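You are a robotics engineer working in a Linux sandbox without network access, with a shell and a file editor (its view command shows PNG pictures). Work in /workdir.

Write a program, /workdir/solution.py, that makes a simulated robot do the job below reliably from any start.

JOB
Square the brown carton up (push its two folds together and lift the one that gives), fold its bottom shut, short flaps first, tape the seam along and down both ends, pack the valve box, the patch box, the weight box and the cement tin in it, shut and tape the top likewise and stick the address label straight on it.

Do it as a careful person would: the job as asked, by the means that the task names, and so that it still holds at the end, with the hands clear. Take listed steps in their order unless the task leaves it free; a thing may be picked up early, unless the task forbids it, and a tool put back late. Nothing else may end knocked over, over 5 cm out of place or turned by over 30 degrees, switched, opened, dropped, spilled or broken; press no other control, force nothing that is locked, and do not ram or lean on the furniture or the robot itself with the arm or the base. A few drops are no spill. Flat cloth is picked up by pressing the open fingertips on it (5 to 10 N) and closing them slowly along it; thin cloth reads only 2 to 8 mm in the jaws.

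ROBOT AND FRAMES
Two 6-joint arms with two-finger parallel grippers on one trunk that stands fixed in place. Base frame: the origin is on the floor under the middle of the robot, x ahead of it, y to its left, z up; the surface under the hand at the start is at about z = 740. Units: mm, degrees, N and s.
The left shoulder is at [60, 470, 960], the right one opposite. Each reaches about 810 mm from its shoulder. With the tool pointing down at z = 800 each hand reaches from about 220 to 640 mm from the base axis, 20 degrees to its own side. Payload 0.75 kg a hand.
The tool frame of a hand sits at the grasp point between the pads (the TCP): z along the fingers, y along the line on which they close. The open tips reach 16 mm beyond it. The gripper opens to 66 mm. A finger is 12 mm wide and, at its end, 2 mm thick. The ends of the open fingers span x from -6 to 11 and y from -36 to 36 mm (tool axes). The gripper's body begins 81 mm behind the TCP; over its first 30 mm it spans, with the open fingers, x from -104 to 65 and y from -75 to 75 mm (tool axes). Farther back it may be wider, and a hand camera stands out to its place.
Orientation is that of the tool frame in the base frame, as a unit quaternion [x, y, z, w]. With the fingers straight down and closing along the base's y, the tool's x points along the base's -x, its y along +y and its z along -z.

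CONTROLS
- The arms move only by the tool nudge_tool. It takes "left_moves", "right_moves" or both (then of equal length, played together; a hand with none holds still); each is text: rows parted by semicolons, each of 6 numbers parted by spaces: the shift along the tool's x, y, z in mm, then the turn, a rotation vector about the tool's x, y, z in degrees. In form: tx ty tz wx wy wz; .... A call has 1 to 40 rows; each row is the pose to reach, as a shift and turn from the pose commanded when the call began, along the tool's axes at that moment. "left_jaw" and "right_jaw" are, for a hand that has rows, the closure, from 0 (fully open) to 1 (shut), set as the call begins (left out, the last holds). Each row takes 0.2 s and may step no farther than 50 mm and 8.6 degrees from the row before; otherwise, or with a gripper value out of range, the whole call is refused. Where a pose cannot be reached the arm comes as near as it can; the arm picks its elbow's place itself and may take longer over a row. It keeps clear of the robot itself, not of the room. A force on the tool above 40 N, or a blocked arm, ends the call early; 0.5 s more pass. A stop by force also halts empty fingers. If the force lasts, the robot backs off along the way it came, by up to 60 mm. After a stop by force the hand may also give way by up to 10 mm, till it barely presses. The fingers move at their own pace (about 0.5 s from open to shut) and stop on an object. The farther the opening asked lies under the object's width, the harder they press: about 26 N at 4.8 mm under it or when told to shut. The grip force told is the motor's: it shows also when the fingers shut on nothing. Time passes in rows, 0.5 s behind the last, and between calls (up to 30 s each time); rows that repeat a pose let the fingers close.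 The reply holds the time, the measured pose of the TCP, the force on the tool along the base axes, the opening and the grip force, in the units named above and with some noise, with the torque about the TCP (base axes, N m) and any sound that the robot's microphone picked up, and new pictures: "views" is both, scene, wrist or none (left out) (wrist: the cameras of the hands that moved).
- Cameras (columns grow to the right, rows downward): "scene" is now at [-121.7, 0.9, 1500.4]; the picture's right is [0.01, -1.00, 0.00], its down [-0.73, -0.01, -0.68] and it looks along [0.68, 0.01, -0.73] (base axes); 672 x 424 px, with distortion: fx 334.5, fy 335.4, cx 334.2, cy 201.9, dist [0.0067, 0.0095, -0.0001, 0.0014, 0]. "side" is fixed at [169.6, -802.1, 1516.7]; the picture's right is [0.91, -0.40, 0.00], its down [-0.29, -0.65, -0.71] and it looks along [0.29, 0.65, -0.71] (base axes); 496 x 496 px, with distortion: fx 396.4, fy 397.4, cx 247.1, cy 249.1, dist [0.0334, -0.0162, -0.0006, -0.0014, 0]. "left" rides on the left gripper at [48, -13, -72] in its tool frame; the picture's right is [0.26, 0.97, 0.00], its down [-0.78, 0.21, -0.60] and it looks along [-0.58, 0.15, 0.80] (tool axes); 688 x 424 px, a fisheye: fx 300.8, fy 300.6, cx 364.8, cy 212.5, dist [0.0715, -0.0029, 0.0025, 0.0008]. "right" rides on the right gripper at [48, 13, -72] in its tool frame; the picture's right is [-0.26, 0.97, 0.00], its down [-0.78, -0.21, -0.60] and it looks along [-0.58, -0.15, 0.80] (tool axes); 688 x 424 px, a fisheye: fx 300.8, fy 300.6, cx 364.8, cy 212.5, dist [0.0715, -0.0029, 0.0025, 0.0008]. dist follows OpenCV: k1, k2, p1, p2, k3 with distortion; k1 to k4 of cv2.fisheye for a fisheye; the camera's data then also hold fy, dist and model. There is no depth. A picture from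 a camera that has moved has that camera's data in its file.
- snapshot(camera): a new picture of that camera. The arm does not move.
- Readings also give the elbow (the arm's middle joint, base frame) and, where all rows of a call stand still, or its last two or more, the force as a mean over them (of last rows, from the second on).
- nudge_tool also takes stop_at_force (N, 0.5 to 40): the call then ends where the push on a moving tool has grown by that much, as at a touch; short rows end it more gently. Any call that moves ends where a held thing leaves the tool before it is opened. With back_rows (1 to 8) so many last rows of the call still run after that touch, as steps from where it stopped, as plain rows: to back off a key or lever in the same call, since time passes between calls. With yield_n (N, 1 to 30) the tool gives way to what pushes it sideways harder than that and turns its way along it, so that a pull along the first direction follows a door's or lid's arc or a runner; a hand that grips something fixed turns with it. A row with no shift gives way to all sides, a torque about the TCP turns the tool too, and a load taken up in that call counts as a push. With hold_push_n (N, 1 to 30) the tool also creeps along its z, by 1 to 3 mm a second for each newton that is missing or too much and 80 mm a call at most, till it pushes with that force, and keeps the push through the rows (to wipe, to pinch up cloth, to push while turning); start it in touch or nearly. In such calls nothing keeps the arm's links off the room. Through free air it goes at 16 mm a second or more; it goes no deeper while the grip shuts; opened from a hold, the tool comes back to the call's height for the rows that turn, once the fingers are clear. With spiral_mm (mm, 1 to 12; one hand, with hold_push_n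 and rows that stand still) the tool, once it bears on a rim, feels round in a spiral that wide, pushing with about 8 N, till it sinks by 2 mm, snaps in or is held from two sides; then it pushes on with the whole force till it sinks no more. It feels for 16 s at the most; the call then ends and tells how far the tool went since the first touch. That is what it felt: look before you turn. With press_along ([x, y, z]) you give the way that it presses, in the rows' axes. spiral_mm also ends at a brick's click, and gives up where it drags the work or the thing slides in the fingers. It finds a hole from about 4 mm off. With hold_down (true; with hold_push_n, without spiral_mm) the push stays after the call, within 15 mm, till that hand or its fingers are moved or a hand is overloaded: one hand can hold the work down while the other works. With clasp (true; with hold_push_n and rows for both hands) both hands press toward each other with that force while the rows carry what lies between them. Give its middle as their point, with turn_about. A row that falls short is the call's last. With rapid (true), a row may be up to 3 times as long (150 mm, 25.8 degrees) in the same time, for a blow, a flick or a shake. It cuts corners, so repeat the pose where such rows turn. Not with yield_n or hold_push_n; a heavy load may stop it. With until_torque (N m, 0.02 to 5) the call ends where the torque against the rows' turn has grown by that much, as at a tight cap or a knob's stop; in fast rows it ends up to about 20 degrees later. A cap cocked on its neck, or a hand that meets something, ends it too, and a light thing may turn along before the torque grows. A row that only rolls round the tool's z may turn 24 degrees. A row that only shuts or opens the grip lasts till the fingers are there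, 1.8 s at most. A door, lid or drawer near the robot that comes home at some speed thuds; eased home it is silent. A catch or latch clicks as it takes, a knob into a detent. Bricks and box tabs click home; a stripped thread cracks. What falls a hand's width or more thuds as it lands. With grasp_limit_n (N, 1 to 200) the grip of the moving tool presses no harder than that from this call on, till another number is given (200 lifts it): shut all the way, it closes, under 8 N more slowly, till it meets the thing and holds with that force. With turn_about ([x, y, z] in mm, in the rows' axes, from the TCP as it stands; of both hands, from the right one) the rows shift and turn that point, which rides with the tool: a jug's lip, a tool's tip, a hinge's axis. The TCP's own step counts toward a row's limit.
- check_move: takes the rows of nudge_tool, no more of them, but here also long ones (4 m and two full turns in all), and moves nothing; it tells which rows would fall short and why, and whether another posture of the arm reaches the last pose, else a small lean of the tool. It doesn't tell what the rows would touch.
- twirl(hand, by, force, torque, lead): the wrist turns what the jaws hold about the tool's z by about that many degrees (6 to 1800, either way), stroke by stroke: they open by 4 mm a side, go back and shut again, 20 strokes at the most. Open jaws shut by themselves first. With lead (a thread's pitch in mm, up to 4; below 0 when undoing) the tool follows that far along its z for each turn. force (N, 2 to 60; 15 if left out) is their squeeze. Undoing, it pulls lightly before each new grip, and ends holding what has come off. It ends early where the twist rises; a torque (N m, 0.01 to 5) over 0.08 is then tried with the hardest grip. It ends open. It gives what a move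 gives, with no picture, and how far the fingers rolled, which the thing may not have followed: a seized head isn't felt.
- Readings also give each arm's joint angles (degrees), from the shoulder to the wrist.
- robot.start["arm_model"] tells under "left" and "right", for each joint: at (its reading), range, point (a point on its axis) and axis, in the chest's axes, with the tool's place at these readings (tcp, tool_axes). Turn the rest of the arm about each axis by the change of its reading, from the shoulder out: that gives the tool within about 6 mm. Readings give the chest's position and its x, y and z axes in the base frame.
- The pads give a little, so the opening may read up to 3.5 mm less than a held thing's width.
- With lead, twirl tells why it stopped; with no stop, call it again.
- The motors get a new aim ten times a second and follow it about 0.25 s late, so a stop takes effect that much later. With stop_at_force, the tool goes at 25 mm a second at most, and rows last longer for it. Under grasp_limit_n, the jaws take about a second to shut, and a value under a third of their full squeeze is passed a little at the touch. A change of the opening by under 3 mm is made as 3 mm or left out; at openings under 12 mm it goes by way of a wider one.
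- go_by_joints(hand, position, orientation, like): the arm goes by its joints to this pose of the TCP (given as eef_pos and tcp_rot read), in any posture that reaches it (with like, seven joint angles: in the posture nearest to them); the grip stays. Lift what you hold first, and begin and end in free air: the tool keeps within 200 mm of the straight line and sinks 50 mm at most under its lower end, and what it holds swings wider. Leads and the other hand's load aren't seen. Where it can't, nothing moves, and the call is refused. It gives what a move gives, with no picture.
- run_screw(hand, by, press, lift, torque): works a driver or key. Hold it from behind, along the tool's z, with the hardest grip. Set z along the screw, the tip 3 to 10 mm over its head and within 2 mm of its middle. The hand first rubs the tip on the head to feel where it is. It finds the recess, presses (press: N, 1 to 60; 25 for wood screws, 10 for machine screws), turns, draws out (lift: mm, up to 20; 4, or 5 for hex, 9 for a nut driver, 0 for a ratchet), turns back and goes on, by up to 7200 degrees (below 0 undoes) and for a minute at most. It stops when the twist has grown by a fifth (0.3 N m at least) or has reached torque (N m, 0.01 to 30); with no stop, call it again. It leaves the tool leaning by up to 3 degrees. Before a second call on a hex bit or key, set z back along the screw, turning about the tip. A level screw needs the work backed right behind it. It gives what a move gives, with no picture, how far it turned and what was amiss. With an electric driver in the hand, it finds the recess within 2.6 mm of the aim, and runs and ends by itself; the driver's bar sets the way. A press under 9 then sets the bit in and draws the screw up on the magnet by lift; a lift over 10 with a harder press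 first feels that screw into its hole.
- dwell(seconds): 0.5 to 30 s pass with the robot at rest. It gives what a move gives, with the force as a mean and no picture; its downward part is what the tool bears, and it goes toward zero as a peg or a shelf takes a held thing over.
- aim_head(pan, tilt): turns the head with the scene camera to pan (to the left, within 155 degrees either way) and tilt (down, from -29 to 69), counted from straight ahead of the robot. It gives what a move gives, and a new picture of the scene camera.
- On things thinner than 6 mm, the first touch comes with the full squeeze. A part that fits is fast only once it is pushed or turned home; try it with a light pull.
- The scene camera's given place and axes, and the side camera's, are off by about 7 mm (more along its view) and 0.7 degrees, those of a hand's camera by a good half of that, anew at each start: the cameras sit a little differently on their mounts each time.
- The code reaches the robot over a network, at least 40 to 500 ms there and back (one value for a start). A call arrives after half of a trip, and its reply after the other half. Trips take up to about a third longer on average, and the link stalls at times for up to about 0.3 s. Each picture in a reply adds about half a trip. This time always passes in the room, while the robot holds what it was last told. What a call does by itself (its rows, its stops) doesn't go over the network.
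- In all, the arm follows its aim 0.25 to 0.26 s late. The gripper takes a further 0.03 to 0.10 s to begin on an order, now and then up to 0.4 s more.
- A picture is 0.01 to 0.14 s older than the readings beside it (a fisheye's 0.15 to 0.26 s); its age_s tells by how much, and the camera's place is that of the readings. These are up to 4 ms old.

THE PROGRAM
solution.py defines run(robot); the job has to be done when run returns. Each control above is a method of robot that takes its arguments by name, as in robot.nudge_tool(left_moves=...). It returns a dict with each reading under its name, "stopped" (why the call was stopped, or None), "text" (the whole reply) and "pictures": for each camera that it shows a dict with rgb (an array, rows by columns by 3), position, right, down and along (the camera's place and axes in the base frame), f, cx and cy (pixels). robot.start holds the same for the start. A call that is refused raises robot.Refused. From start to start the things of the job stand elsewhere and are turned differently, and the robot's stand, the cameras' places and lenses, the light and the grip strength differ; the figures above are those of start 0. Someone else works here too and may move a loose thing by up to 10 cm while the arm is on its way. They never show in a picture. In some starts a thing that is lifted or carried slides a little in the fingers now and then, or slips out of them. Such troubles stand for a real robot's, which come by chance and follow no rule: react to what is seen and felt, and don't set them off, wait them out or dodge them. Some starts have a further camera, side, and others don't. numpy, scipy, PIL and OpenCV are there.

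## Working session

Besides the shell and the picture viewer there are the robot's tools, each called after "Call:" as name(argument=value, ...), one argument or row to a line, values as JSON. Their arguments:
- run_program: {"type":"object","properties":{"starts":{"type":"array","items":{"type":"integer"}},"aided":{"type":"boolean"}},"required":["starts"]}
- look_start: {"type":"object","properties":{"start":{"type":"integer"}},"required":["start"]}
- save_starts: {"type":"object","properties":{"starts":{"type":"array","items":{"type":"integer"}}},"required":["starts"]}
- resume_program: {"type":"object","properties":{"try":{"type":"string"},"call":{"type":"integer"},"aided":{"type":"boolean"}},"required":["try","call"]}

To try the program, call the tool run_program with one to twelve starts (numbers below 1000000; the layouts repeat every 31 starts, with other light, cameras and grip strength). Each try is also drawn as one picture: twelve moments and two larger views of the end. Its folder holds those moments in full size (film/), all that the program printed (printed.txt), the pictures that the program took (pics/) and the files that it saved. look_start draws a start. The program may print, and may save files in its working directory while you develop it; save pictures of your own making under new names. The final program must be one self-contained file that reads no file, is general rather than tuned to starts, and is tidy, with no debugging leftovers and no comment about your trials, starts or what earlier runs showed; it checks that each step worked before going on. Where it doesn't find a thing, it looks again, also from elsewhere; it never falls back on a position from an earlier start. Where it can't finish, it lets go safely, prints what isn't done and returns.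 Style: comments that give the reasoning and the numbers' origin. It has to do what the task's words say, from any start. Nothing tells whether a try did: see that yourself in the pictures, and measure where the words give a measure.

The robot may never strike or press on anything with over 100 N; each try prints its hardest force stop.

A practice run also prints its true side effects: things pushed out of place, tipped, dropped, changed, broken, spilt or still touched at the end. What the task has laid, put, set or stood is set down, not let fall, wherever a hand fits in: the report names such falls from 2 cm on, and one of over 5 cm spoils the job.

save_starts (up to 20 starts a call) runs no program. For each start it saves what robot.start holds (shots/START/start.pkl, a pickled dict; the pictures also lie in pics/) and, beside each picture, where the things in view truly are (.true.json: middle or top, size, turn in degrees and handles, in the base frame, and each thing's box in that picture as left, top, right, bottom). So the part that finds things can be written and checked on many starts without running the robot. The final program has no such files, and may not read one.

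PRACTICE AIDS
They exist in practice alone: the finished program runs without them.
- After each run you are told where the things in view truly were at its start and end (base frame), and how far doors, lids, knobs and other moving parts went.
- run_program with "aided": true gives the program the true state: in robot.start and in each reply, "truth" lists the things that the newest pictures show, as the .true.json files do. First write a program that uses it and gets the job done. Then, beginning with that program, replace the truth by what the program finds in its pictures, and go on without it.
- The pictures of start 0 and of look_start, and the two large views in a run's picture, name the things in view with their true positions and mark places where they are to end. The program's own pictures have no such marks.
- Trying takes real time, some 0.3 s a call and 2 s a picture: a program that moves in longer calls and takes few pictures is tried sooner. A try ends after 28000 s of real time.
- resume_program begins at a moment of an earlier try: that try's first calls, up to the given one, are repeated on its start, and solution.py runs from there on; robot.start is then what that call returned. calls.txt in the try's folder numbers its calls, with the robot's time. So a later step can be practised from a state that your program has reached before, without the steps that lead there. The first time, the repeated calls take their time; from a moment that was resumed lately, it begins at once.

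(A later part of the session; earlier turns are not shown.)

```bash
cd /workdir && sed -n 1001,1500p solution.py
```

```text
    return (warmth[:, 4:].mean(1) - np.median(warmth[:, :4], axis=1)) * (free & np.all(view.holds(pixels) & (warmth > 0.2), 1))


def rim(radius, height, first, last):
    points = [(-105 + radius * cos(a), 59 + radius * sin(a), height) for a in np.linspace(first, last, 1 + (last - first) // 12)]
    return list(zip(points, points[1:]))


def held_gun_model(tool):
    """The rims of the tape roll, as far as the holding hand's camera sees them. x: as for on_handle."""
    lines = np.array(rim(55, 24, 100, 290) + rim(38, 24, 110, 280) + rim(55, -24, 140, 260))
    handle = np.array([[(-295, 21, 17), (-166, 21, 17), (-166, 45, 17), (-295, 45, 17)]])
    return lambda x: tuple(at(tool @ inv(on_handle(*x)), part) for part in (lines, handle))


def label_model(height):
    def model(x):
        sheet = at(level(*x, height), np.array([(1, 1, 0), (1, -1, 0), (-1, -1, 0), (-1, 1, 0)]) * (*LABEL_HALF, 0))
        return np.array(outline_of(sheet)), []
    return model


def held_label_model(pinch):
    """The label hanging from the fingertips at pinch. x: its shift along and across, its turn and its droop."""
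    def model(x):
        spine = [vec(-15, 0, 0), vec(0, 0, 0)]
        for share in (0.55, 1.15, 1.3):
            spine.append(spine[-1] + 33 * rot(Y, share * x[3]) @ X)
        sides = [[point + side * LABEL_HALF[1] * Y for point in spine] for side in (1, -1)]
        lines = [pair for side in sides for pair in zip(side, side[1:])] + [(sides[0][-1], sides[1][-1])]
        return at(pinch @ level(*x[:3], 0), np.array(lines)), []
    return model


def find_label(view, height, white, yaw, fits_here):
    """The label's frame, or None."""
    found = fit_patches(view, blobs(view, "white"), white, height, fits_here, (yaw - 25, yaw + 25))
    if not found or found[0][0] > 8:
        return None
    x, _ = fit_edges([view], label_model(height), (*found[0][1][:2, 3], yaw_of(found[0][1])), (4, 4, 4), (3, 2))
    return level(*x, height)


# ---------------------------------------------------------------- what is where, and keeping clear of it

# The hand as balls (x, y, z, radius in the tool's frame), from the sizes given and from pictures of it.
# A finger thickens from 2 mm at its end to 42 mm; its balls are (x, how far outside the pad, z, radius).
FINGER = [(x, out, z, r) for out, z, r in ((0, 13, 3), (3.5, 2, 4.5), (6.5, -12, 7)) for x in (-3, 8)] + [(2, 10, -32, 12), (0, 14, -58, 18)]
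BODY = [(50, 0, -98, 16), (-45, 0, -112, 22), (-83, 0, -113, 22), (0, 0, -135, 38), (0, 0, -190, 40)]
# The gun with its roll, in its own frame.
GUN_BALLS = np.array([(0, 0, 0, 27), (-40, 22, 0, 30), (-105, 59, 0, 58), (-150, 10, 0, 30), (-230, 33, 0, 22), (-280, 33, 0, 22)], float)


def placed(t, balls):
    return np.column_stack([at(t, balls[:, :3]), balls[:, 3]])


def hand_balls(hand, poses, opening=OPEN):
    own = [(x, s * (opening / 2 + out), z, r) for s in (1, -1) for x, out, z, r in FINGER] + BODY + [(50, 13 * MIRROR[hand], -76, 16)]
    # The fingers' carriages stand out beyond their rail as they open.
    own += [(x, s * max(41, 27 + opening / 2), -96, 16) for x in (-10, 10) for s in (-1, -0.5, 0, 0.5, 1)]
    return np.vstack([placed(t, np.array(own, float)) for t in poses])


def arm_balls(arm, q):
    elbow, wrist, tool = links(arm.hand, q)
    forearm = [(*(elbow + s * (wrist - elbow)), 42) for s in np.linspace(0, 0.85, 6)] + [(*wrist_motor(arm.hand, q), 32)]
    return np.vstack([forearm, hand_balls(arm.hand, [tool], arm.jaw)] + ([] if arm.load is None else [placed(tool, arm.load)]))


def points_as_balls(points, radius=0.0):
    return np.column_stack([points, np.full(len(points), radius)])


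class Solid:
    """An upright box in a frame, from corner low to corner high, with its upright edges rounded by round_by."""

    def __init__(self, frame, low, high, round_by=0.0):
        self.into = inv(frame @ pose(np.add(low, high) / 2))
        self.half = np.subtract(high, low) / 2 - (round_by, round_by, 0)
        self.round_by = round_by

    def clearance(self, balls):
        d = np.abs(at(self.into, balls[:, :3])) - self.half
        flat = np.hypot(*np.maximum(d[:, :2], 0).T) + np.minimum(d[:, :2].max(1), 0) - self.round_by
        away = np.hypot(np.maximum(flat, 0), np.maximum(d[:, 2], 0)) + np.minimum(np.maximum(flat, d[:, 2]), 0)
        return float(np.min(away - balls[:, 3], initial=999))


def good_solid(good):
    a, b, h = good.size
    return Solid(good.frame, (-a / 2, -b / 2, 0), (a / 2, b / 2, h), a / 2 * good.round)


def carton_solid(top, above):
    return Solid(top, (-95, -130, TABLE - top[2, 3]), (95, 130, above))


def gun_solids(frame):
    return [Solid(frame, (-159, 5, -29), (-51, 113, 29), 54), Solid(frame, (-295, 20, -29), (-160, 46, 18)),
            Solid(frame, (-180, -12, -29), (12, 32, 26))]


def feeder_solids(label):
    """The room under the label's free end counts as taken, as everything comes from above."""
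    return [Solid(label, (-34, -60, -75), (86, 60, 2)), Solid(label, (-58, -39, -75), (0, 39, 2))]


class Room:
    """solids holds a list of Solid under each name."""

    def __init__(self):
        self.front = self.left = None
        self.solids = {"stand": [Solid(np.eye(4), (-400, -900, 0), (STAND_EDGE, 900, STAND_TOP))]}

    def clearance(self, balls, skip=(), only=None):
        names = [name for name in only or self.solids if name in self.solids and name not in skip]
        return min((solid.clearance(balls) for name in names for solid in self.solids[name]), default=999.0)

    def map_bench(self, view, known):
        """Finds the bench's front and left edges, and whatever else stands on it. known: point clouds to leave out."""
        xs, ys = np.arange(190, 670, 5.0), np.arange(-950, 750, 5.0)
        pixels = view.pixel(grid(xs, ys, [TABLE])).reshape(len(xs), len(ys), 2)
        wood = colour_mask(view, "wood").astype(np.uint8)
        for points in known:
            cv2.fillConvexPoly(wood, cv2.convexHull(view.pixel(points).round().astype(np.int32)), 1)
        bare = (view.read(pixels, wood) > 0) & view.holds(pixels)
        bare = cv2.morphologyEx(bare.astype(np.uint8), cv2.MORPH_OPEN, disc(5)) > 0
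        # The top's front face is wood too, and seems to add a little.
        self.front = np.median(xs[bare[:, np.abs(ys + 200) < 300].argmax(0)]) + 5
        self.left = np.median(ys[::-1][bare[xs > self.front + 20, ::-1].argmax(1)])
        # The picture board and the stock cartons stand at the bench's back; nothing of the job lies as far.
        self.solids["back"] = [Solid(np.eye(4), (self.front + 422, -1200, 0), (1200, 900, 1150))]
        taken = ~bare & ((xs > self.front + 20) & (xs < self.front + 380))[:, None] & (ys < self.left - 15) & (ys > self.left - 1280)
        taken = cv2.morphologyEx(cv2.morphologyEx(taken.astype(np.uint8), cv2.MORPH_OPEN, disc(5)), cv2.MORPH_CLOSE, disc(9))
        self.solids["spares"] = []
        for contour in cv2.findContours(taken, cv2.RETR_EXTERNAL, cv2.CHAIN_APPROX_NONE)[0]:
            if cv2.contourArea(contour) > 80:
                points = np.column_stack([xs[contour[:, 0, 1]], ys[contour[:, 0, 0]], np.full(len(contour), TABLE)])
                middle, radius = cv2.minEnclosingCircle(np.float32(points[:, :2]))
                # A patch includes the bench that the thing hides; a spare roll of tape is taken at its real size.
                x, miss = fit_outline(view, view.pixel(points), lambda x: ring(*x, 54, (TABLE, TABLE + 48)), [middle], 99)
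                if miss < 9:
                    middle, radius = x, 57
                self.solids["spares"].append(Solid(level(*middle, 0), (-radius, -radius, 0), (radius, radius, 50), radius))


def aside(q, bend):
    """The wrist 1300 mm up and near the shoulder: there the hand clears the open carton however it is turned."""
    return np.r_[10, -15, 95, q[3], math.copysign(bend, q[4]), q[5]]


def detours(hand, q):
    """Postures to pass through on the way to or from q: lifted, drawn in, and aside with the wrist bent either way."""
    lifted = [ik(hand, shifted(fk(hand, q), (-back, 0, up)), q) for back, up in ((0, 70), (0, 160), (60, 160), (100, 260))]
    drawn_in = [np.r_[q[0], shoulder, 95, aside(q, bend)[3:]] for shoulder in (-15, -35) for bend in (q[4], 90)]
    found = lifted + drawn_in + [q - vec(0, 20, 0, 0, 0, 0), aside(q, q[4]), aside(q, 25)]
    found = [p for p in found if p is not None and p[4] * q[4] > 0 and slack_of_joints(hand, p) > 0 and p[2] >= min(BENT, q[2])]
    return found + [aside(q, 25) * (1, 1, 1, 1, -1, 1)]


class Mover(Bot):
    """The robot in its room: it finds ways that touch nothing."""

    def __init__(self, robot):
        super().__init__(robot)
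        self.room = Room()

    def room_for(self, hand, q):
        """How near the arm comes to each thing, the other arm and the bench included."""
        balls = arm_balls(self.arm[hand], q)
        other = self.arm[R if hand == L else L]
        others = arm_balls(other, other.q)
        apart = np.linalg.norm(balls[:, None, :3] - others[:, :3], axis=2) - balls[:, 3:] - others[:, 3]
        things = [self.room.clearance(balls, only=[name]) for name in self.room.solids]
        return vec(*things, apart.min(), np.min(balls[:, 2] - balls[:, 3]) - TABLE)

    def over_stand(self, hand, tool):
        """Whether the hand clears the stand at that pose, also by the controller's own reckoning and margin."""
        arm = self.arm[hand]
        q = ik(hand, tool, arm.q)
        return q is not None and all(self.room.clearance(hand_balls(hand, [t], arm.width), only=("stand",)) > margin
                                     for t, margin in ((tool, 10), (fk(hand, q - ZERO[hand] - softness(hand, q)[0]), 36)))

    def route(self, hand, start, goal):
        """The shortest chain of postures that leaves 25 mm of room, or else as much as can be had. A thing that is
        close at one of its ends may be nearly as close near that end."""
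        stops = [start, goal] + detours(hand, start) + detours(hand, goal)
        far = np.abs(np.array(stops)[:, None] - stops).max(2)
        at_ends = [self.room_for(hand, q) - 3 for q in (start, goal)]

        @functools.cache
        def room(i, j):
            a, b = stops[i], stops[j]
            # The controller picks the way on which the wrist bends over; it is only sure where no other joint moves.
            if a[4] * b[4] < 0 and np.delete(a - b, 4).any():
                return -999
            leg = np.linspace(a, b, 2 + int(far[i, j] // 4))
            rooms = np.array([self.room_for(hand, q) for q in leg])
            excused = np.minimum(*(at_ends[k] + 0.2 * np.abs(leg - stops[k]).max(1, keepdims=True) for k in (0, 1)))
            return rooms[rooms < excused].min(initial=999)

        for wanted in (25, 12, 5, np.min(at_ends)):
            queue, reached = [(0, 0, [0])], set()
            while queue:
                _, length, way = heapq.heappop(queue)
                last = way[-1]
                if last not in reached and (last == 0 or room(way[-2], last) >= wanted):
                    if last == 1:
                        return [stops[k] for k in way]
                    reached.add(last)
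                    for k in set(range(len(stops))) - reached:
                        heapq.heappush(queue, (length + far[last, k] + far[k, 1], length + far[last, k] + 10, way + [k]))
        raise Trouble(f"no free way for the {hand} arm")

    def go(self, hand, goal):
        """To the joint angles goal."""
        arm = self.arm[hand]
        if arm.adrift:
            self.jump(hand, arm.q)
        route = self.route(hand, arm.aimed_joints(), goal)
        poses = []
        for a, b in zip(route, route[1:]):
            if a[4] * b[4] > 0:
                poses += joint_line(hand, a, b)
            else:
                self.send({hand: poses})
                self.jump(hand, b)
                poses = []
        self.send({hand: poses})

    def travel(self, hand, path, bend=None):
        """To the first of the poses, in a posture that carries through all of them."""
        now = self.arm[hand].q
        options = [(slack, q) for slack, q in ways(hand, path, bend) if slack > -2]
        if not options:
            raise Trouble(f"the {hand} arm can't reach {path[0][:3, 3].round()}")
        self.go(hand, max(options, key=lambda o: min(o[0], 10) - 0.01 * np.abs(o[1] - now).sum())[1])

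    def clear_off(self, *hands):
        """High up and out of the head camera's view of the bench."""
        for hand in hands:
            self.go(hand, aside(self.arm[hand].aimed_joints(), 45))

    def back_off(self, hand):
        """Out of touch after trouble, as far as the arm reaches. A level hand may be round a flap, and first draws
        back; any other goes straight up, as it would drag the carton otherwise."""
        arm = self.arm[hand]
        if arm.load is None and arm.jaw == 0:
            self.grip({hand: min(OPEN, arm.width + 20)})
        for way in [-35 * arm.aim[:3, 2]] * bool(arm.aim[2, 2] > -0.5) + [max(0, 1060 - arm.aim[2, 3]) * Z]:
            poses = between(arm.aim, shifted(arm.aim, way), 12)
            while poses and (ease(hand, poses, arm.q[4]) < -1 or ik(hand, poses[-1], arm.q)[2] < min(BENT, arm.q[2])
                             or self.room.clearance(hand_balls(hand, poses[-1:]), only=("stand",)) < 0):
                poses.pop()
            if poses:
                self.send({hand: poses})

    def look_from(self, hand, eyes, spot):
        """The hand's picture of a spot, from the first of the eyes that there are reach and room for, or None."""
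        def margin(tool):
            return min(ease(hand, [tool]), self.room.clearance(hand_balls(hand, [tool])) - 10)

        for eye in eyes:
            tool = max((eye_at(hand, eye, spot, (cos(roll), sin(roll), 0)) for roll in range(0, 360, 30)), key=margin)
            if margin(tool) > 5:
                self.travel(hand, [tool])
                self.grip({hand: OPEN}, 3)
                return self.see(hand)
        return None

    def views(self, hand, spots):
        """The head's picture; then, for as long as more are asked for, the hand's from over each spot (x, y)."""
        self.clear_off(hand)
        yield self.see()
        for spot in (vec(*spot, TABLE) for spot in spots):
            home = unit((SHOULDER[hand] - spot) * (1, 1, 0))
            view = self.look_from(hand, [spot + 340 * Z + off * home for off in (20, 70, 120, 170, 220)], spot)
            if view is not None:
                yield view


# ---------------------------------------------------------------- the hands' poses for each step
# flat is the frame on the bench under the flat carton's left fold; top is that of the opened carton (see tube).

def flat_balls(flat):
    return points_as_balls(dots(flat_model((*flat[:2, 3], yaw_of(flat)))[0][:4], [12, 18, 12, 18])[0] - 4 * Z, 6)


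def carton_balls(top, depth, above):
    """The carton's walls, from depth under the frame to above over it."""
    rim = [(x, y) for x in np.linspace(-84, 84, 7) for y in np.linspace(-119, 119, 9) if abs(x) == 84 or abs(y) == 119]
    return placed(top, np.array([(x, y, z, 6) for x, y in rim for z in np.linspace(6 - depth, above - 6, 8)]))


def on_flat(point, height):
    """The right hand's shut fingertips on the flat carton; steep, so that the pads are on the card."""
    return tips((*point[:2], TABLE + 13 + height), lean(12, Y), Y)


def dragged(flat, point, shift):
    """The flat carton's frames as a fingertip drags it: it swings in behind the finger like a trailer.

    Its friction acts as if spread 135 mm round a point 185 mm from the left fold (from drags at nine points)."""
    frames, count = [flat], math.ceil(norm(shift) / 15)
    for k in range(count):
        lever = point + shift * k / count - at(frames[-1], (0, -185, 0))
        turn = math.degrees(np.cross(lever, shift / count)[2] / (135 ** 2 + lever @ lever))
        frames.append(pose(point + shift * (k + 1) / count, rot(Z, turn)) @ pose(-point - shift * k / count) @ frames[-1])
    return frames


def at_left_fold(flat, out, height, slant=22):
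    return flat @ tips((0, out, height), lean(slant, -Y), -Y)


def at_right_fold(flat, out, height):
    return flat @ tips((0, -FLAT_LONG - out, height), lean(25, Y), Y)


def raising(flat, angle):
    """The right fingers carry the raised fold round its wall's lower hinge.

    Only a push toward the other fold opens the carton without tipping it, so the fingers come upright and take the
    fold on their sides. They aim some way into it, as the arm gives 1 mm for each newton."""
    along = lean(np.interp(angle, (15, 40, 60), (25, 0, -8)), Y)
    fold = vec(0, -241 - 170 * cos(angle) + np.interp(angle, (15, 40, 90), (19, 9, 3)), 5 + 170 * sin(angle))
    return flat @ tips(fold + np.interp(angle, (40, 80), (2, 14)) * along, along, Y)


def shearing(base, angle, out=0, back=False):
    """One hand's tips low on one wall, the other's high on the other: the pair bends the lying carton over.
    base is the frame under the middle of the wall that it lies on."""
    left, right = (150, 85) if back else (90, 155)
    return {L: base @ tips((0, 120 + out - left * cos(angle), 2 + left * sin(angle)), lean(72, -Y), -Y),
            R: base @ tips((0, -120 - out - right * cos(angle), 2 + right * sin(angle)), lean(65 if back else 10, Y), Y)}


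def lying_spot(flat):
    """The carton is let slide to the right as it is bent over, so that the left hand needs no more room."""
    return flat @ pose(-170 * Y)


def squaring_paths(flat):
    bent = [shearing(flat @ pose(-120 * Y), 90), shearing(lying_spot(flat), 135), shearing(lying_spot(flat), 85, 30)]
    return {L: [at_left_fold(flat, 10, 70), at_left_fold(flat, 10, 6), at_left_fold(flat, 2, 9, 50)] + [b[L] for b in bent],
            R: [at_right_fold(flat, 14, 70), at_right_fold(flat, 14, 7)] + [raising(flat, a) for a in (20, 40, 60, 90)] + [b[R] for b in bent]}


def on_long_flap(side, angle, radius, along, off=0.0):
    return vec(side * (HALF_SHORT - radius * sin(angle) + off * cos(angle)), along, radius * cos(angle) + off * sin(angle))


def pushing_short(top, hand, angle, off=3.5):
    """Both open fingertips on the outside of the short flap at that hand's end, 60 mm from its hinge."""
    side = -MIRROR[hand]
    point = (0, side * (HALF_LONG - 60 * sin(angle) + off * cos(angle)), 60 * cos(angle) + off * sin(angle) - SHORT_DROP)
    return top @ tips(point, lean(35, -side * Y), side * Y)


def wedging(top, height):
    """The right hand's open fingers between the short flaps' edges. The lean lifts its mount over the far long flap."""
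    return top @ tips((5, 0, height), lean(10, X), X)


def pinching(top, angle, depth=22):
    """The left hand takes the far long flap by its left edge, so that a roll of the wrist folds it."""
    return top @ tips(on_long_flap(1, angle, 66, 120 - depth), -Y, vec(-sin(angle), 0, cos(angle)))


def straddling(top, angle, along, off=-1.0):
    """The right hand's open fingers lie across the seam: one tip folds the near long flap, the other ends on the far one."""
    return top @ tips(on_long_flap(-1, angle, HALF_SHORT - OPEN / 2, along, off) + OPEN / 2 * X, lean(10, Y), -Y)


def holding_seam(top, height):
    """The left hand's open fingers, one on each long flap; it leans far over to leave the gun room."""
    return top @ tips((0, 20, height), lean(50, -Y), -Z)


def holding_aside(top, height):
    """The left hand's shut fingers on the far long flap, near its hinge and clear of the gun's way."""
    return top @ tips((66, 68, height), lean(60, vec(-1, -1.2, 0)), Z)


def on_handle(slant, twist=0, along=-192, height=-5, roll=0):
    """The right hand on the gun's handle, in the gun's frame. A pinch can't keep the gun from tipping; so the hand
    slants toward the nose, and the handle's tail comes to rest against the palm. Overloaded, it rolls round the fingers."""
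    return pose((along, 33, height), rot(Z, twist) @ axes(lean(slant, X), -Y) @ rot(Z, -roll))


def rolling(top, along, height, pitch, bank=0.0, swing=8.0):
    """The gun's frame with its roller over the seam. At pitch 0 its nose points to the carton's -y, at 90 down; the
    bank lifts the hand. At the carton's ends the handle swings a little toward the robot, or the arm would not reach."""
    return top @ pose((0, along, height), rot(Z, swing * cos(pitch)) @ axes(-X, x=-Y * cos(pitch) - Z * sin(pitch)) @ rot(X, -bank))


def gun_path(gun):
    """Look, approach, grip and lift. The jaws may come a little askew, to keep the wrist's roll off its end."""
    def path(twist):
        tool = gun @ on_handle(12, twist)
        return [shifted(tool, gun[:3, :3] @ (60, 10, 150)), backed(tool, 60), tool, shifted(tool, 170 * Z)]
    return max(map(path, (0, 4, -4, 8, -8, 12, -12)), key=lambda poses: min(8, ease(R, poses, 1)))


def laying_down(gun, hold):
    """The gun hangs nose down, so its nose comes on the bench first, and the hand then sinks round that point.
    The pads turn about a point some mm behind the TCP. However deep the grip, the fingertips stay off the bench."""
    tool, nose = gun_path(gun)[2], vec(8, 0, -27)
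    flat = tool @ inv(on_handle(12))
    return [pose(at(flat @ pose(nose, rot(Y, s * (hold[0] - 12))), (hold[2], 33, max(hold[3] + 4 * (1 - s), -9)) - nose), tool[:3, :3])
            for s in np.linspace(1, 0, 7)]


def on_fallen_gun(gun, along, slant, facing):
    """facing: whether the tool's y is the gun's (1) or against it (-1)."""
    return pose(at(gun, (along, 33, 0)) - 5 * Z, axes(lean(slant, gun[:3, 0]), facing * gun[:3, 1]))


def pulling(gun, home, slant, facing):
    """Slides a fallen gun some way toward its place."""
    tool, way = on_fallen_gun(gun, -184, slant, facing), at(home, GUN_CENTRE) - at(gun, GUN_CENTRE)
    return [backed(tool, 110), tool, shifted(tool, min(100, norm(way)) * unit(way))]


def fetching(gun, home, along, slant, facing, extra_turn):
    """A fallen gun is taken by its handle's tail, so that it swings down to hang. It can then be turned about the
    plumb line and be laid down with the right side up: the hand slants, which leaves the nose ahead, and sinks round it.
    extra_turn: 0, or 360 to turn the other way round."""
    tool, reach = on_fallen_gun(gun, along, slant, facing), 10 - along
    nose = at(home, (10, 33, 0))
    arc = [pose(nose + reach * (Z * sin(a) - home[:3, 0] * cos(a)) - (5 + 17 * sin(a)) * Z, axes(lean(tilt, home[:3, 0]), facing * home[:3, 1]))
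           for a, tilt in zip((76, 65, 50, 35, 20, 10, 0), (35, 35, 30, 25, 20, 15, 10))]
    up, over = shifted(tool, (reach + 40) * Z), shifted(arc[0], 60 * Z)
    turn = wrap(yaw_of(home) + 90 - math.degrees(math.atan2(gun[1, 1], gun[0, 1])), 360)
    turn -= math.copysign(extra_turn, turn)
    swing = [pose(blend(up, over, s)[:3, 3], rot(Z, s * turn) @ up[:3, :3]) for s in np.linspace(0, 1, 9)]
    return [backed(tool, 110), tool] + swing + [over] + arc


def shoving(axis, out):
    """Both hands against the end walls; low down, they come more from above so as to stay over the robot's stand."""
    low = np.interp(axis[2, 3] - TABLE, (80, 160), (1, 0))
    return {L: axis @ tips((HALF_LONG + 3 + out) * Y, lean(78 - 21 * low, -Y), X),
            R: axis @ tips(-(HALF_LONG + 3 + out) * Y, lean(78 - 12 * low, Y), Z)}


def sliding(start, goal):
    """The tips can't hold the full carton sideways: it only goes within some 15 degrees of its seam, which the arms
    can turn from 8 to 40 degrees. A way across that takes two legs; they meet toward the cleared middle of the bench."""
    way, sides = (goal - start)[:3, 3], np.array([rot(Z, heading) @ Y for heading in (-7, 55)])
    shares = np.linalg.solve(sides[:, :2].T, way[:2])
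    route = [start]
    for leg in [way] if shares.prod() >= 0 else sorted(shares[:, None] * sides, key=lambda leg: abs(start[1, 3] + leg[1] + 120)):
        here, heading = route[-1][:3, 3], np.clip(wrap(math.degrees(math.atan2(-leg[0], leg[1])), 180), 8, 40)
        route += [level(*spot[:2], heading, here[2]) for spot in (here, here + leg)]
    return route + [goal]


def askew_for_reach(axis):
    """The least turn of the axis with which the right hand can come down beside the far end."""
    for turn in range(0, -15, -2):
        tool = shoving(axis @ pose(r=rot(Z, turn)), 18)[R]
        if ease(R, [shifted(tool, 70 * Z), tool]) > 2.5:
            break
    return pose(r=rot(Z, turn))


def truing(axis, twist, askew, out):
    """The left hand's two tips lie across an end wall and twist it; the right hand holds against them."""
    end = (HALF_LONG + 3 + out) * Y
    return {L: axis @ pose(end, rot(Z, twist)) @ tips((0, 0, 0), lean(78, -Y), Z),
            R: axis @ pose(-end) @ askew @ tips((0, 0, 0), lean(78, Y), Z)}


def turning(axis, roll, out):
    """Both hands roll with the carton, as in a lathe; the left's mount swings over the top, clear of bench and stand.
    Fingertips that slant by more than some 12 degrees are slippery, so both come nearly square.
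    The right hand tips over its two as it rolls, so that it comes a little from above both before and after."""
    return {L: axis @ tips((HALF_LONG + 3 + out) * Y, lean(80, -Y), rot(Y, roll - 145) @ X),
            R: axis @ pose(r=rot(Y, roll)) @ tips(-(HALF_LONG + 3 + out) * Y, lean(90 - 8 * cos(roll), Y), Z)}


def at_level(top, height):
    return level(*top[:2, 3], yaw_of(top), TABLE + height)


def turning_steps(top, first=180):
    """The axis lies 75 mm from the carton's bottom, which keeps the turning hand off the bench before and after."""
    steps = [(115 if first == 180 else 88, first)] + [(190, roll) for roll in range(first, -1, -15)] + [(88, 0), (73, 0)]
    return [(at_level(top, height), roll) for height, roll in steps]


def standing_path(lying, standing):
    """The right hand takes the upper long flap's edge and tips the carton up over its far lower edge, then turns it.
    At first it points a little down, to stay over the robot's own stand."""
    yaw, path = math.degrees(math.atan2(-lying[0, 1], lying[1, 1])), []
    for share in np.linspace(0, 1, 21):
        angle, way = 90 * min(1, share / 0.75), max(0, share - 0.4) / 0.6
        turn = rot(Z, yaw + way * (yaw_of(standing) - yaw)) @ rot(Y, angle - 90)
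```

```bash
cd /workdir && sed -n 1501,1880p solution.py
```

```text
        place = (1 - way) * at(lying, -51 * Z) + way * standing[:3, 3] + 51 * turn[:, 2]
        top = pose((*place[:2], TABLE + (HALF_SHORT + 2) * cos(angle) + ON_FLAPS * sin(angle)), turn)
        path.append(top @ tips((HALF_SHORT, 0, FLAP - 24), lean(max(0, 10 - angle), -X), Y))
    # The way out leans toward the shoulder, as the arm is nearly stretched.
    return [backed(path[0], 55)] + path + [top @ tips((HALF_SHORT, 0, FLAP + 22), lean(14, X), Y)]


def grasps(good):
    """(slant, tool pose in the good's frame): across its width, the pads' middle over its middle, the mount up."""
    height = max(good.size[2] - 24, 11)
    for yaw in range(0, 360, 30 if good.round else 180):
        way = vec(cos(yaw), sin(yaw), 0)
        for slant in (12, 24, 0, 36):
            yield slant, tips(height * Z + 11 * sin(slant) * way, lean(slant, way), way)


def taking(tool):
    """Look, approach, grip and lift. From straight behind the grasp the good would be at the picture's edge."""
    return [tool @ pose((22, 0, -105)), backed(tool, 45), tool, shifted(tool, 80 * Z)]


# Each good's place on the carton's floor (across, along) and the hand's slant there. They stand side by side, as
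# the short flaps dip into the carton when they are folded. The slants keep the hand's body between the flaps.
SLOTS = {VALVE: (33, -58, 30), PATCH: (-33, 35, 5), WEIGHT: (33, 35, 5), TIN: (-33, -56, 30)}


def packing_path(top, good, grasp):
    """From over the flaps at the left end, till the good's lowest edge is on the floor, which is two cards thick."""
    across, along, slant = SLOTS[good.name]
    turn = top[:3, :3] @ rot(Y, -math.copysign(19, across)) @ axes(lean(slant, -Y), x=Y)
    corners = at(inv(grasp), good.corners) @ turn.T
    tool = pose((*(at(top, (across, along, 0)) - corners.mean(0))[:2], TABLE + 7 - corners[:, 2].min()), turn)
    over = pose(at(top, (0, 25, tool[2, 3] + 210 - top[2, 3])), top[:3, :3] @ axes(lean(max(slant, 20), -Y), x=Y))
    return [over, shifted(tool, 80 * Z), tool]


def good_balls(good):
    a, b, h = good.size
    if good.round:
        return points_as_balls(ring(0, 0, 15, (10, h - 10), 8), 10)
    return points_as_balls(grid(np.linspace(8 - a / 2, a / 2 - 8, 5), np.linspace(8 - b / 2, b / 2 - 8, 3), (8, h - 8)), 9)


def on_label(slant, twist, across=0.0):
    """The left hand on the label's free end, 15 mm in, with that end bent up by slant. In the label's frame."""
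    way = vec(cos(twist), sin(twist), 0)
    return pose((15 - LABEL_HALF[0], across, 0), rot(Y, slant)) @ tips((0, 0, 0), way, np.cross(Z, way))


def peeling(label, slant, twist):
    """Look, approach, pinch and peel."""
    tool = label @ on_label(slant, twist)
    return [shifted(backed(tool, 50), 60 * Z), backed(tool, 30), tool] + [shifted(tool, label[:3, :3] @ d) for d in ((5, 0, 45), (10, 0, 130))]


def label_place(top):
    """As on the picture board: in the middle of one flap, lengthwise."""
    return top @ level(42, 0, -90, 2)


def sticking(top, twist, across=0.0):
    """The label hangs 12 degrees steeper than the fingers. Its far edge is set down first, and the hand sinks round it.
    With less than 30 degrees of slant the lower finger's root would meet the carton before its tip."""
    tool, free = on_label(30, twist, across), 2 * LABEL_HALF[0] - 15
    path = [label_place(top) @ shifted(tool, free * vec(1.04 - cos(angle), 0, sin(angle))) for angle in (42, 34, 24, 14, 4)]
    return [shifted(path[0], 25 * Z)] + path


def dabbing(top, along, height):
    """The right hand's fingertips on the label."""
    return label_place(top) @ tips((along, 0, height), lean(25, -X), -X)


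# ---------------------------------------------------------------- the job

FIXED = ("stand", "back", "spares", "feeder", "gun")
# Angles of the four upper flaps: standing, shut, and as they spring back while they are folded one after the other.
UPRIGHT, SHUT = (0, 0, 0, 0), (90, 90, 90, 90)
HALF_FOLDED = ((65, 65, 0, 0), (75, 75, 40, 0), (75, 75, 40, 40))
# Where the roller presses on the end walls: the tape goes about 55 mm down, as on the picture board.
TAPE_HEIGHTS = (-9, -28, -44)
# Where the hands' cameras search for what the head's doesn't find.
LEFT_SPOTS = grid((330, 470, 600), (150, -100))
RIGHT_SPOTS = grid((440, 300, 580), (-680, -420))


def on_bench(point):
    return 200 < point[0] < 690 and -620 < point[1] < 700


class Job:
    def __init__(self, robot):
        self.bot = Mover(robot)
        self.goods, self.carried = {}, None
        self.gun = self.gun_home = self.hold = self.label = self.twist = self.flat = self.top = None
        self.squaring_spot = self.taping_spot = self.packing_spot = self.sweep = None
        self.again, self.opened, self.shut, self.skew = 0, False, False, 0.0

    @property
    def room(self):
        return self.bot.room

    def steps(self):
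        def shutting(side):
            return [(f"fold the {side}'s short flaps", self.fold_short), (f"fold the {side}'s long flaps", self.fold_long),
                    (f"tape the {side}", self.lay_tape), (f"put the gun back and check the {side}'s tape", self.finish_taping)]

        return ([("calibrate", self.bot.survey), ("find the things", self.look_round), ("make room", self.make_room),
                 ("square the carton up", self.square_up), ("stand it up", self.stand_up)]
                + shutting("bottom") + [("turn the carton over", self.turn_over)]
                + [(f"pack the {name}", functools.partial(self.pack, name)) for name in SIZES]
                + [("slide the carton back", self.slide_back)] + shutting("top")
                + [("stick the label on", self.stick_label), ("check the label", self.check_label)])

    def attempt(self, step, count=4):
        """Each step begins from how things are, so after trouble it can be done again."""
        for k in range(count):
            self.again = k
            try:
                if self.again:
                    self.recover()
                return step()
            except Trouble as trouble:
                if k == count - 1:
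                    raise

    def recover(self):
        """Takes the hands out of touch, and sets a carried good down again or finds where it fell."""
        holding = self.holding_shut()
        if holding:
            # A stop takes the push off both hands, and the flaps would lift this one.
            self.bot.move({L: holding_seam(self.top, -30)}, mm=8)
        self.bot.back_off(R)
        if not holding:
            self.bot.back_off(L)
        if self.carried and self.bot.arm[L].load is not None:
            self.set_down(self.carried[0])
        self.carried = None
        for name in [name for name in self.goods if name not in self.room.solids]:
            self.see_good(name)

    def let_go(self):
        """Leaves everything lying and the hands clear, as far as that can still be done."""
        for step in (self.recover, self.put_gun_back, lambda: self.bot.back_off(L), lambda: self.bot.clear_off(L, R)):
                step()

    # ------------------------------------------------------------ looking

    def note_good(self, good):
        self.goods[good.name] = good
        self.room.solids[good.name] = [good_solid(good)]

    def see_good(self, name):
        """Finds a good on the bench, or else in the open carton, and then strikes it off."""
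        packing = self.top is not None and self.top[2, 3] < TABLE + ON_BOTTOM + 1 and self.top[2, 2] > 0.9
        for view in self.bot.views(L, [self.top[:2, 3], *LEFT_SPOTS] if packing else LEFT_SPOTS):
            # Farther to the right lies the gun, whose handle would pass for the patch box.
            for miss, good in find_good(view, name, lambda p: on_bench(p) and p[1] > -380):
                if packing and np.all(np.abs(at(inv(self.top), good.frame[:3, 3])[:2]) < (HALF_SHORT, HALF_LONG)):
                    del self.goods[name]
                    return self.room.solids.pop(name, None)
                if miss < 4.5:
                    return self.note_good(good)
        raise Trouble(f"the {name} isn't seen")

    def note_gun(self, frame):
        self.gun = frame
        self.room.solids["gun"] = gun_solids(frame)

    def see_flat(self, view, guess, reach, turn):
        x, support = locate(view, flat_model, [guess], reach, turn, (8, 8, 3))
        if support < 0.4:
            raise Trouble("the flat carton isn't seen")
        self.flat = level(*x)
        self.room.solids["carton"] = [Solid(self.flat, (-FLAT_HALF, -FLAT_LONG, 0), (FLAT_HALF, 0, 14))]

    def look_round(self):
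        bot = self.bot
        if self.again:
            bot.call("aim_head", pan=-8 + 6 * (-1) ** self.again, tilt=46 + 3 * self.again)
        bot.clear_off(L, R)
        view = bot.see()
        self.see_flat(view, (450, -20, 0), (140, 180), 36)
        self.see_label()
        for name in SIZES:
            self.see_good(name)
        if not self.see_gun():
            raise Trouble("the tape gun isn't seen")
        self.room.map_bench(view, [at(good.frame, good.corners) for good in self.goods.values()]
                            + [at(self.flat, block((-FLAT_HALF - 8, FLAT_HALF + 8), (-FLAT_LONG - 8, 8), (0, 12))),
                               at(self.label, block((-58, 90), (-62, 62), (-75, 0))),
                               at(self.gun, np.vstack([ring(-105, 59, 56, (-29, 29)), HANDLE, block((-180, 12), (-12, 32), (-29, 26))]))])

    # ------------------------------------------------------------ planning

    def margin(self, paths, names=FIXED):
        """How well the hands can follow their poses: mm of room, or twice the degrees of joint slack if that is less."""
        return min(min(self.room.clearance(hand_balls(hand, chain(path, 40, 20)), only=names), 2 * ease(hand, path))
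                   for hand, path in paths.items())

    def squaring_margin(self, flat, names=FIXED):
        margin = self.room.clearance(flat_balls(flat), only=names)
        margin = margin if margin < 0 else min(margin, self.margin(squaring_paths(flat), names))
        lying = lying_frame((*lying_spot(flat)[:2, 3], yaw_of(flat), 0))
        return margin if margin < 0 else min(margin, self.margin({R: standing_path(lying, self.taping_spot)}, names))

    def next_drag(self, flat, names=FIXED):
        """(point, shift, frames) of the drag that brings the flat carton nearest to its spot and touches least."""
        goal, options = flat_balls(self.squaring_spot)[:, :3], []
        for spot in grid((0, -90, 90), (-40, -110, -185, -240, -330), [0]):
            point = at(flat, spot)
            way = at(self.squaring_spot, spot) - point
            for aside_by in (0, 20, -20) if point[0] > self.room.front + 20 else ():
                shift = way * min(1, 70 / (norm(way) + 1)) + aside_by * Y
                frames = dragged(flat, point, shift)
                balls = [flat_balls(frame) for frame in frames[1:]]
                if norm(shift) > 8:
                    squeeze = max(0, 10 - self.room.clearance(np.vstack(balls), only=names))
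                    options.append((np.linalg.norm(balls[-1][:, :3] - goal, axis=1).mean() + 2 * squeeze, point, shift, frames))
        for _, point, shift, frames in sorted(options, key=lambda o: o[0]):
            if self.margin({R: [on_flat(point, 60), on_flat(point, 0), on_flat(point + shift, 0)]}) > 6:
                return point, shift, frames
        raise Trouble("the flat carton is out of reach")

    def plan(self):
        """Chooses where the carton is squared up, and notes all the room that the work will take."""
        front = self.room.front
        self.taping_spot = level(max(378, front + 95), -182, 40, TABLE + ON_FLAPS)
        self.packing_spot = level(max(345, front + 80), -55, 18, TABLE + ON_BOTTOM)
        spots = grid(np.arange(max(365, front + 70), 450, 15), np.arange(-96, 110, 12), (0, 10, -10))
        best = 0
        for spot in sorted(spots, key=lambda s: norm((s - (385, -60, 5)) * (1, 0.6, 3))):
            margin = self.squaring_margin(level(*spot))
            if margin > best:
                best, self.squaring_spot = margin, level(*spot)
            if best > 14:
                break
        if best < 4:
            raise Trouble("no room to square the carton up")
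        frames = [self.flat]
        for _ in range(6):
            if gap(frames[-1], self.squaring_spot)[0] > 10 or gap(frames[-1], self.squaring_spot)[1] > 3:
                frames += self.next_drag(frames[-1])[2]
        balls = [flat_balls(frame) for frame in frames]
        balls += [hand_balls(hand, chain(path, 20, 10)) for hand, path in squaring_paths(self.squaring_spot).items()]
        balls += [carton_balls(blend(self.taping_spot, shifted(self.packing_spot, 84 * Z), s), ON_FLAPS, 0) for s in (0, 0.5, 1)]
        balls += [hand_balls(L, [turning(*step, 18)[L] for step in turning_steps(self.packing_spot)], 0)]
        balls = np.vstack(balls)
        self.sweep = balls[balls[:, 2] - balls[:, 3] < TABLE + 70]

    # ------------------------------------------------------------ the goods

    def in_the_way(self, good):
        return good_solid(good).clearance(self.sweep) < 12

    def awkward(self, good):
        """Whether the good is easier to take now than it will be when it is to be packed."""
        holds = self.holds(good)
        return holds and not self.packing(good, self.packing_spot, min(8, holds[0][0] - 3))

    def holds(self, good, top=None, gone=()):
        """The grasps that there are room and reach for: (score, slant, grasp, wrist's bend), best first.
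        The open carton stands at top, and the goods named in gone are packed."""
        found = []
        for slant, grasp in grasps(good):
            path = taking(good.frame @ grasp)
            balls = hand_balls(L, path[:3] + [backed(path[2], 20)], good.opening)
            room = self.room.clearance(balls, skip=(good.name, "carton", *gone))
            room = room if top is None else min(room, carton_solid(top, FLAP).clearance(balls))
            # The balls are some mm fatter than the fingers.
            if room > -4:
                found += [(min(room, 10) + min(slack, 15) / 3, slant, grasp, np.sign(q[4])) for slack, q in ways(L, path) if slack > 2]
        return sorted(found, key=lambda f: -f[0])

    def packing(self, good, top, least=-4):
        """A grasp, the wrist's bend and the way into the carton, or None. The good should come down nearly level."""
        wanted = SLOTS[good.name][2]
        holds = self.holds(good, top, list(SIZES)[:list(SIZES).index(good.name)])
        for score, slant, grasp, bend in sorted(holds, key=lambda h: abs(h[1] - wanted) / 2 - h[0]):
            if abs(slant - wanted) < 20 and score > least:
                return grasp, bend, packing_path(top, good, grasp)
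        return None

    def parking(self, good, top=None):
        """A grasp, the wrist's bend and the nearest place out of the way from where the good can be packed, or None."""
        here, room, holds = good.frame, self.room, self.holds(good, top)
        yaws = (yaw_of(here),) if good.round else (-40, 0, 45, 90, 140, 180, -135, -90)
        spots = grid(np.arange(room.front + 35, 620, 15), np.arange(60, room.left - 30, 15), yaws)
        others = [name for name in self.goods if name != good.name] + ["stand"]
        for spot in sorted(spots, key=lambda s: norm(s[:2] - here[:2, 3]) + 0.3 * abs(wrap(s[2] - yaw_of(here)))) if holds else ():
            there = good.moved(level(*spot))
            balls = placed(there.frame, good_balls(good))
            if (balls[:, 0].min() < room.front + 12 or balls[:, 1].max() > room.left - 15 or room.clearance(balls, only=FIXED) < 14
                    or room.clearance(balls, only=others) < 28 or good_solid(there).clearance(self.sweep) < 22
                    or not self.packing(there, self.packing_spot, 12)):
                continue
            again = [hold for hold in self.holds(there) if hold[0] > 9]
            for _, _, grasp, bend in holds:
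                if any(np.allclose(grasp, hold[2]) and bend == hold[3] for hold in again):
                    return grasp, bend, there
        return None

    def take(self, name, choose):
        """Grasps a good. choose(good) gives (grasp, wrist's bend, where it is to go); that last is returned.

        The hand's camera looks last, as the good may have been moved while the arm was on its way."""
        bot, arm, last_miss = self.bot, self.bot.arm[L], 99
        for look in range(4):
            before = self.goods[name]
            choice = choose(before)
            if choice is None:
                raise Trouble(f"no way to take the {name}")
            grasp, bend, goal = choice
            bot.travel(L, taking(before.frame @ grasp), bend)
            bot.grip({L: before.opening}, 2)
            found = find_good(bot.see(L), name, lambda p: norm(p[:2] - before.frame[:2, 3]) < 130)
            if found and found[0][0] < 3.5:
                miss, good = found[0]
                # Partly hidden by a neighbour, it may seem to lie on another face.
                if good.size != before.size and miss > last_miss:
                    break
                last_miss = miss
                turn = 0 if good.round else wrap(yaw_of(good.frame) - yaw_of(before.frame), 180)
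                self.note_good(good.moved(level(*good.frame[:2, 3], yaw_of(before.frame) + turn)))
                if good.size == before.size and gap(good.frame, before.frame)[0] < 15 and abs(turn) < 12:
                    break
            elif look < 3:
                self.see_good(name)
        else:
            # The fingers may hide a good from their own camera; the head's fit is then good enough for the jaws.
            if self.goods[name] is not before:
                raise Trouble(f"the {name} isn't seen clearly")
        good = self.goods[name]
        path = taking(good.frame @ grasp)
        bot.move({L: path[1]})
        bot.settle(L)
        bot.move({L: path[2]}, mm=12)
        bot.settle(L)
        del self.room.solids[name]
        # Enough for the heaviest good, and gentle on the boxes.
        bot.grip({L: 0}, 7, grasp_limit_n=15)
        if not good.size[1] - 12 < arm.width < good.opening - 3:
            raise Trouble(f"the {name} isn't in the jaws")
        arm.carry(placed(inv(grasp), good_balls(good)))
        self.carried = good, grasp, bend
        bot.move({L: path[3]}, mm=16)
        return goal

    def release(self):
        self.bot.arm[L].load = None
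        self.bot.grip({L: self.carried[0].opening})
        self.carried = None

    def set_down(self, there):
        bot, (_, grasp, bend) = self.bot, self.carried
        tool = there.frame @ grasp
        bot.travel(L, [shifted(tool, 80 * Z), tool], bend)
        bot.move({L: shifted(tool, 15 * Z)}, mm=16)
        bot.settle(L)
        bot.move({L: shifted(tool, -3 * Z)}, mm=6)
        self.release()
        bot.move({L: taking(tool)[1::-1]}, mm=20)
        self.note_good(there)

    def make_room(self):
        if self.again and self.sweep is None:
            self.look_round()
        self.plan()
        unmoved = list(self.goods.values())
        while True:
            waiting = sorted(filter(self.in_the_way, unmoved), key=lambda good: -good.frame[1, 3])
            # A good that is hemmed in is freed by moving its nearest neighbour.
            near = sorted(unmoved, key=lambda good: gap(good.frame, waiting[0].frame)[0]) if waiting else []
            good = next((good for good in waiting + list(filter(self.awkward, unmoved)) + near if self.parking(good)), None)
            if good is None:
                break
            self.set_down(self.take(good.name, self.parking))
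            unmoved.remove(good)
        if waiting:
```

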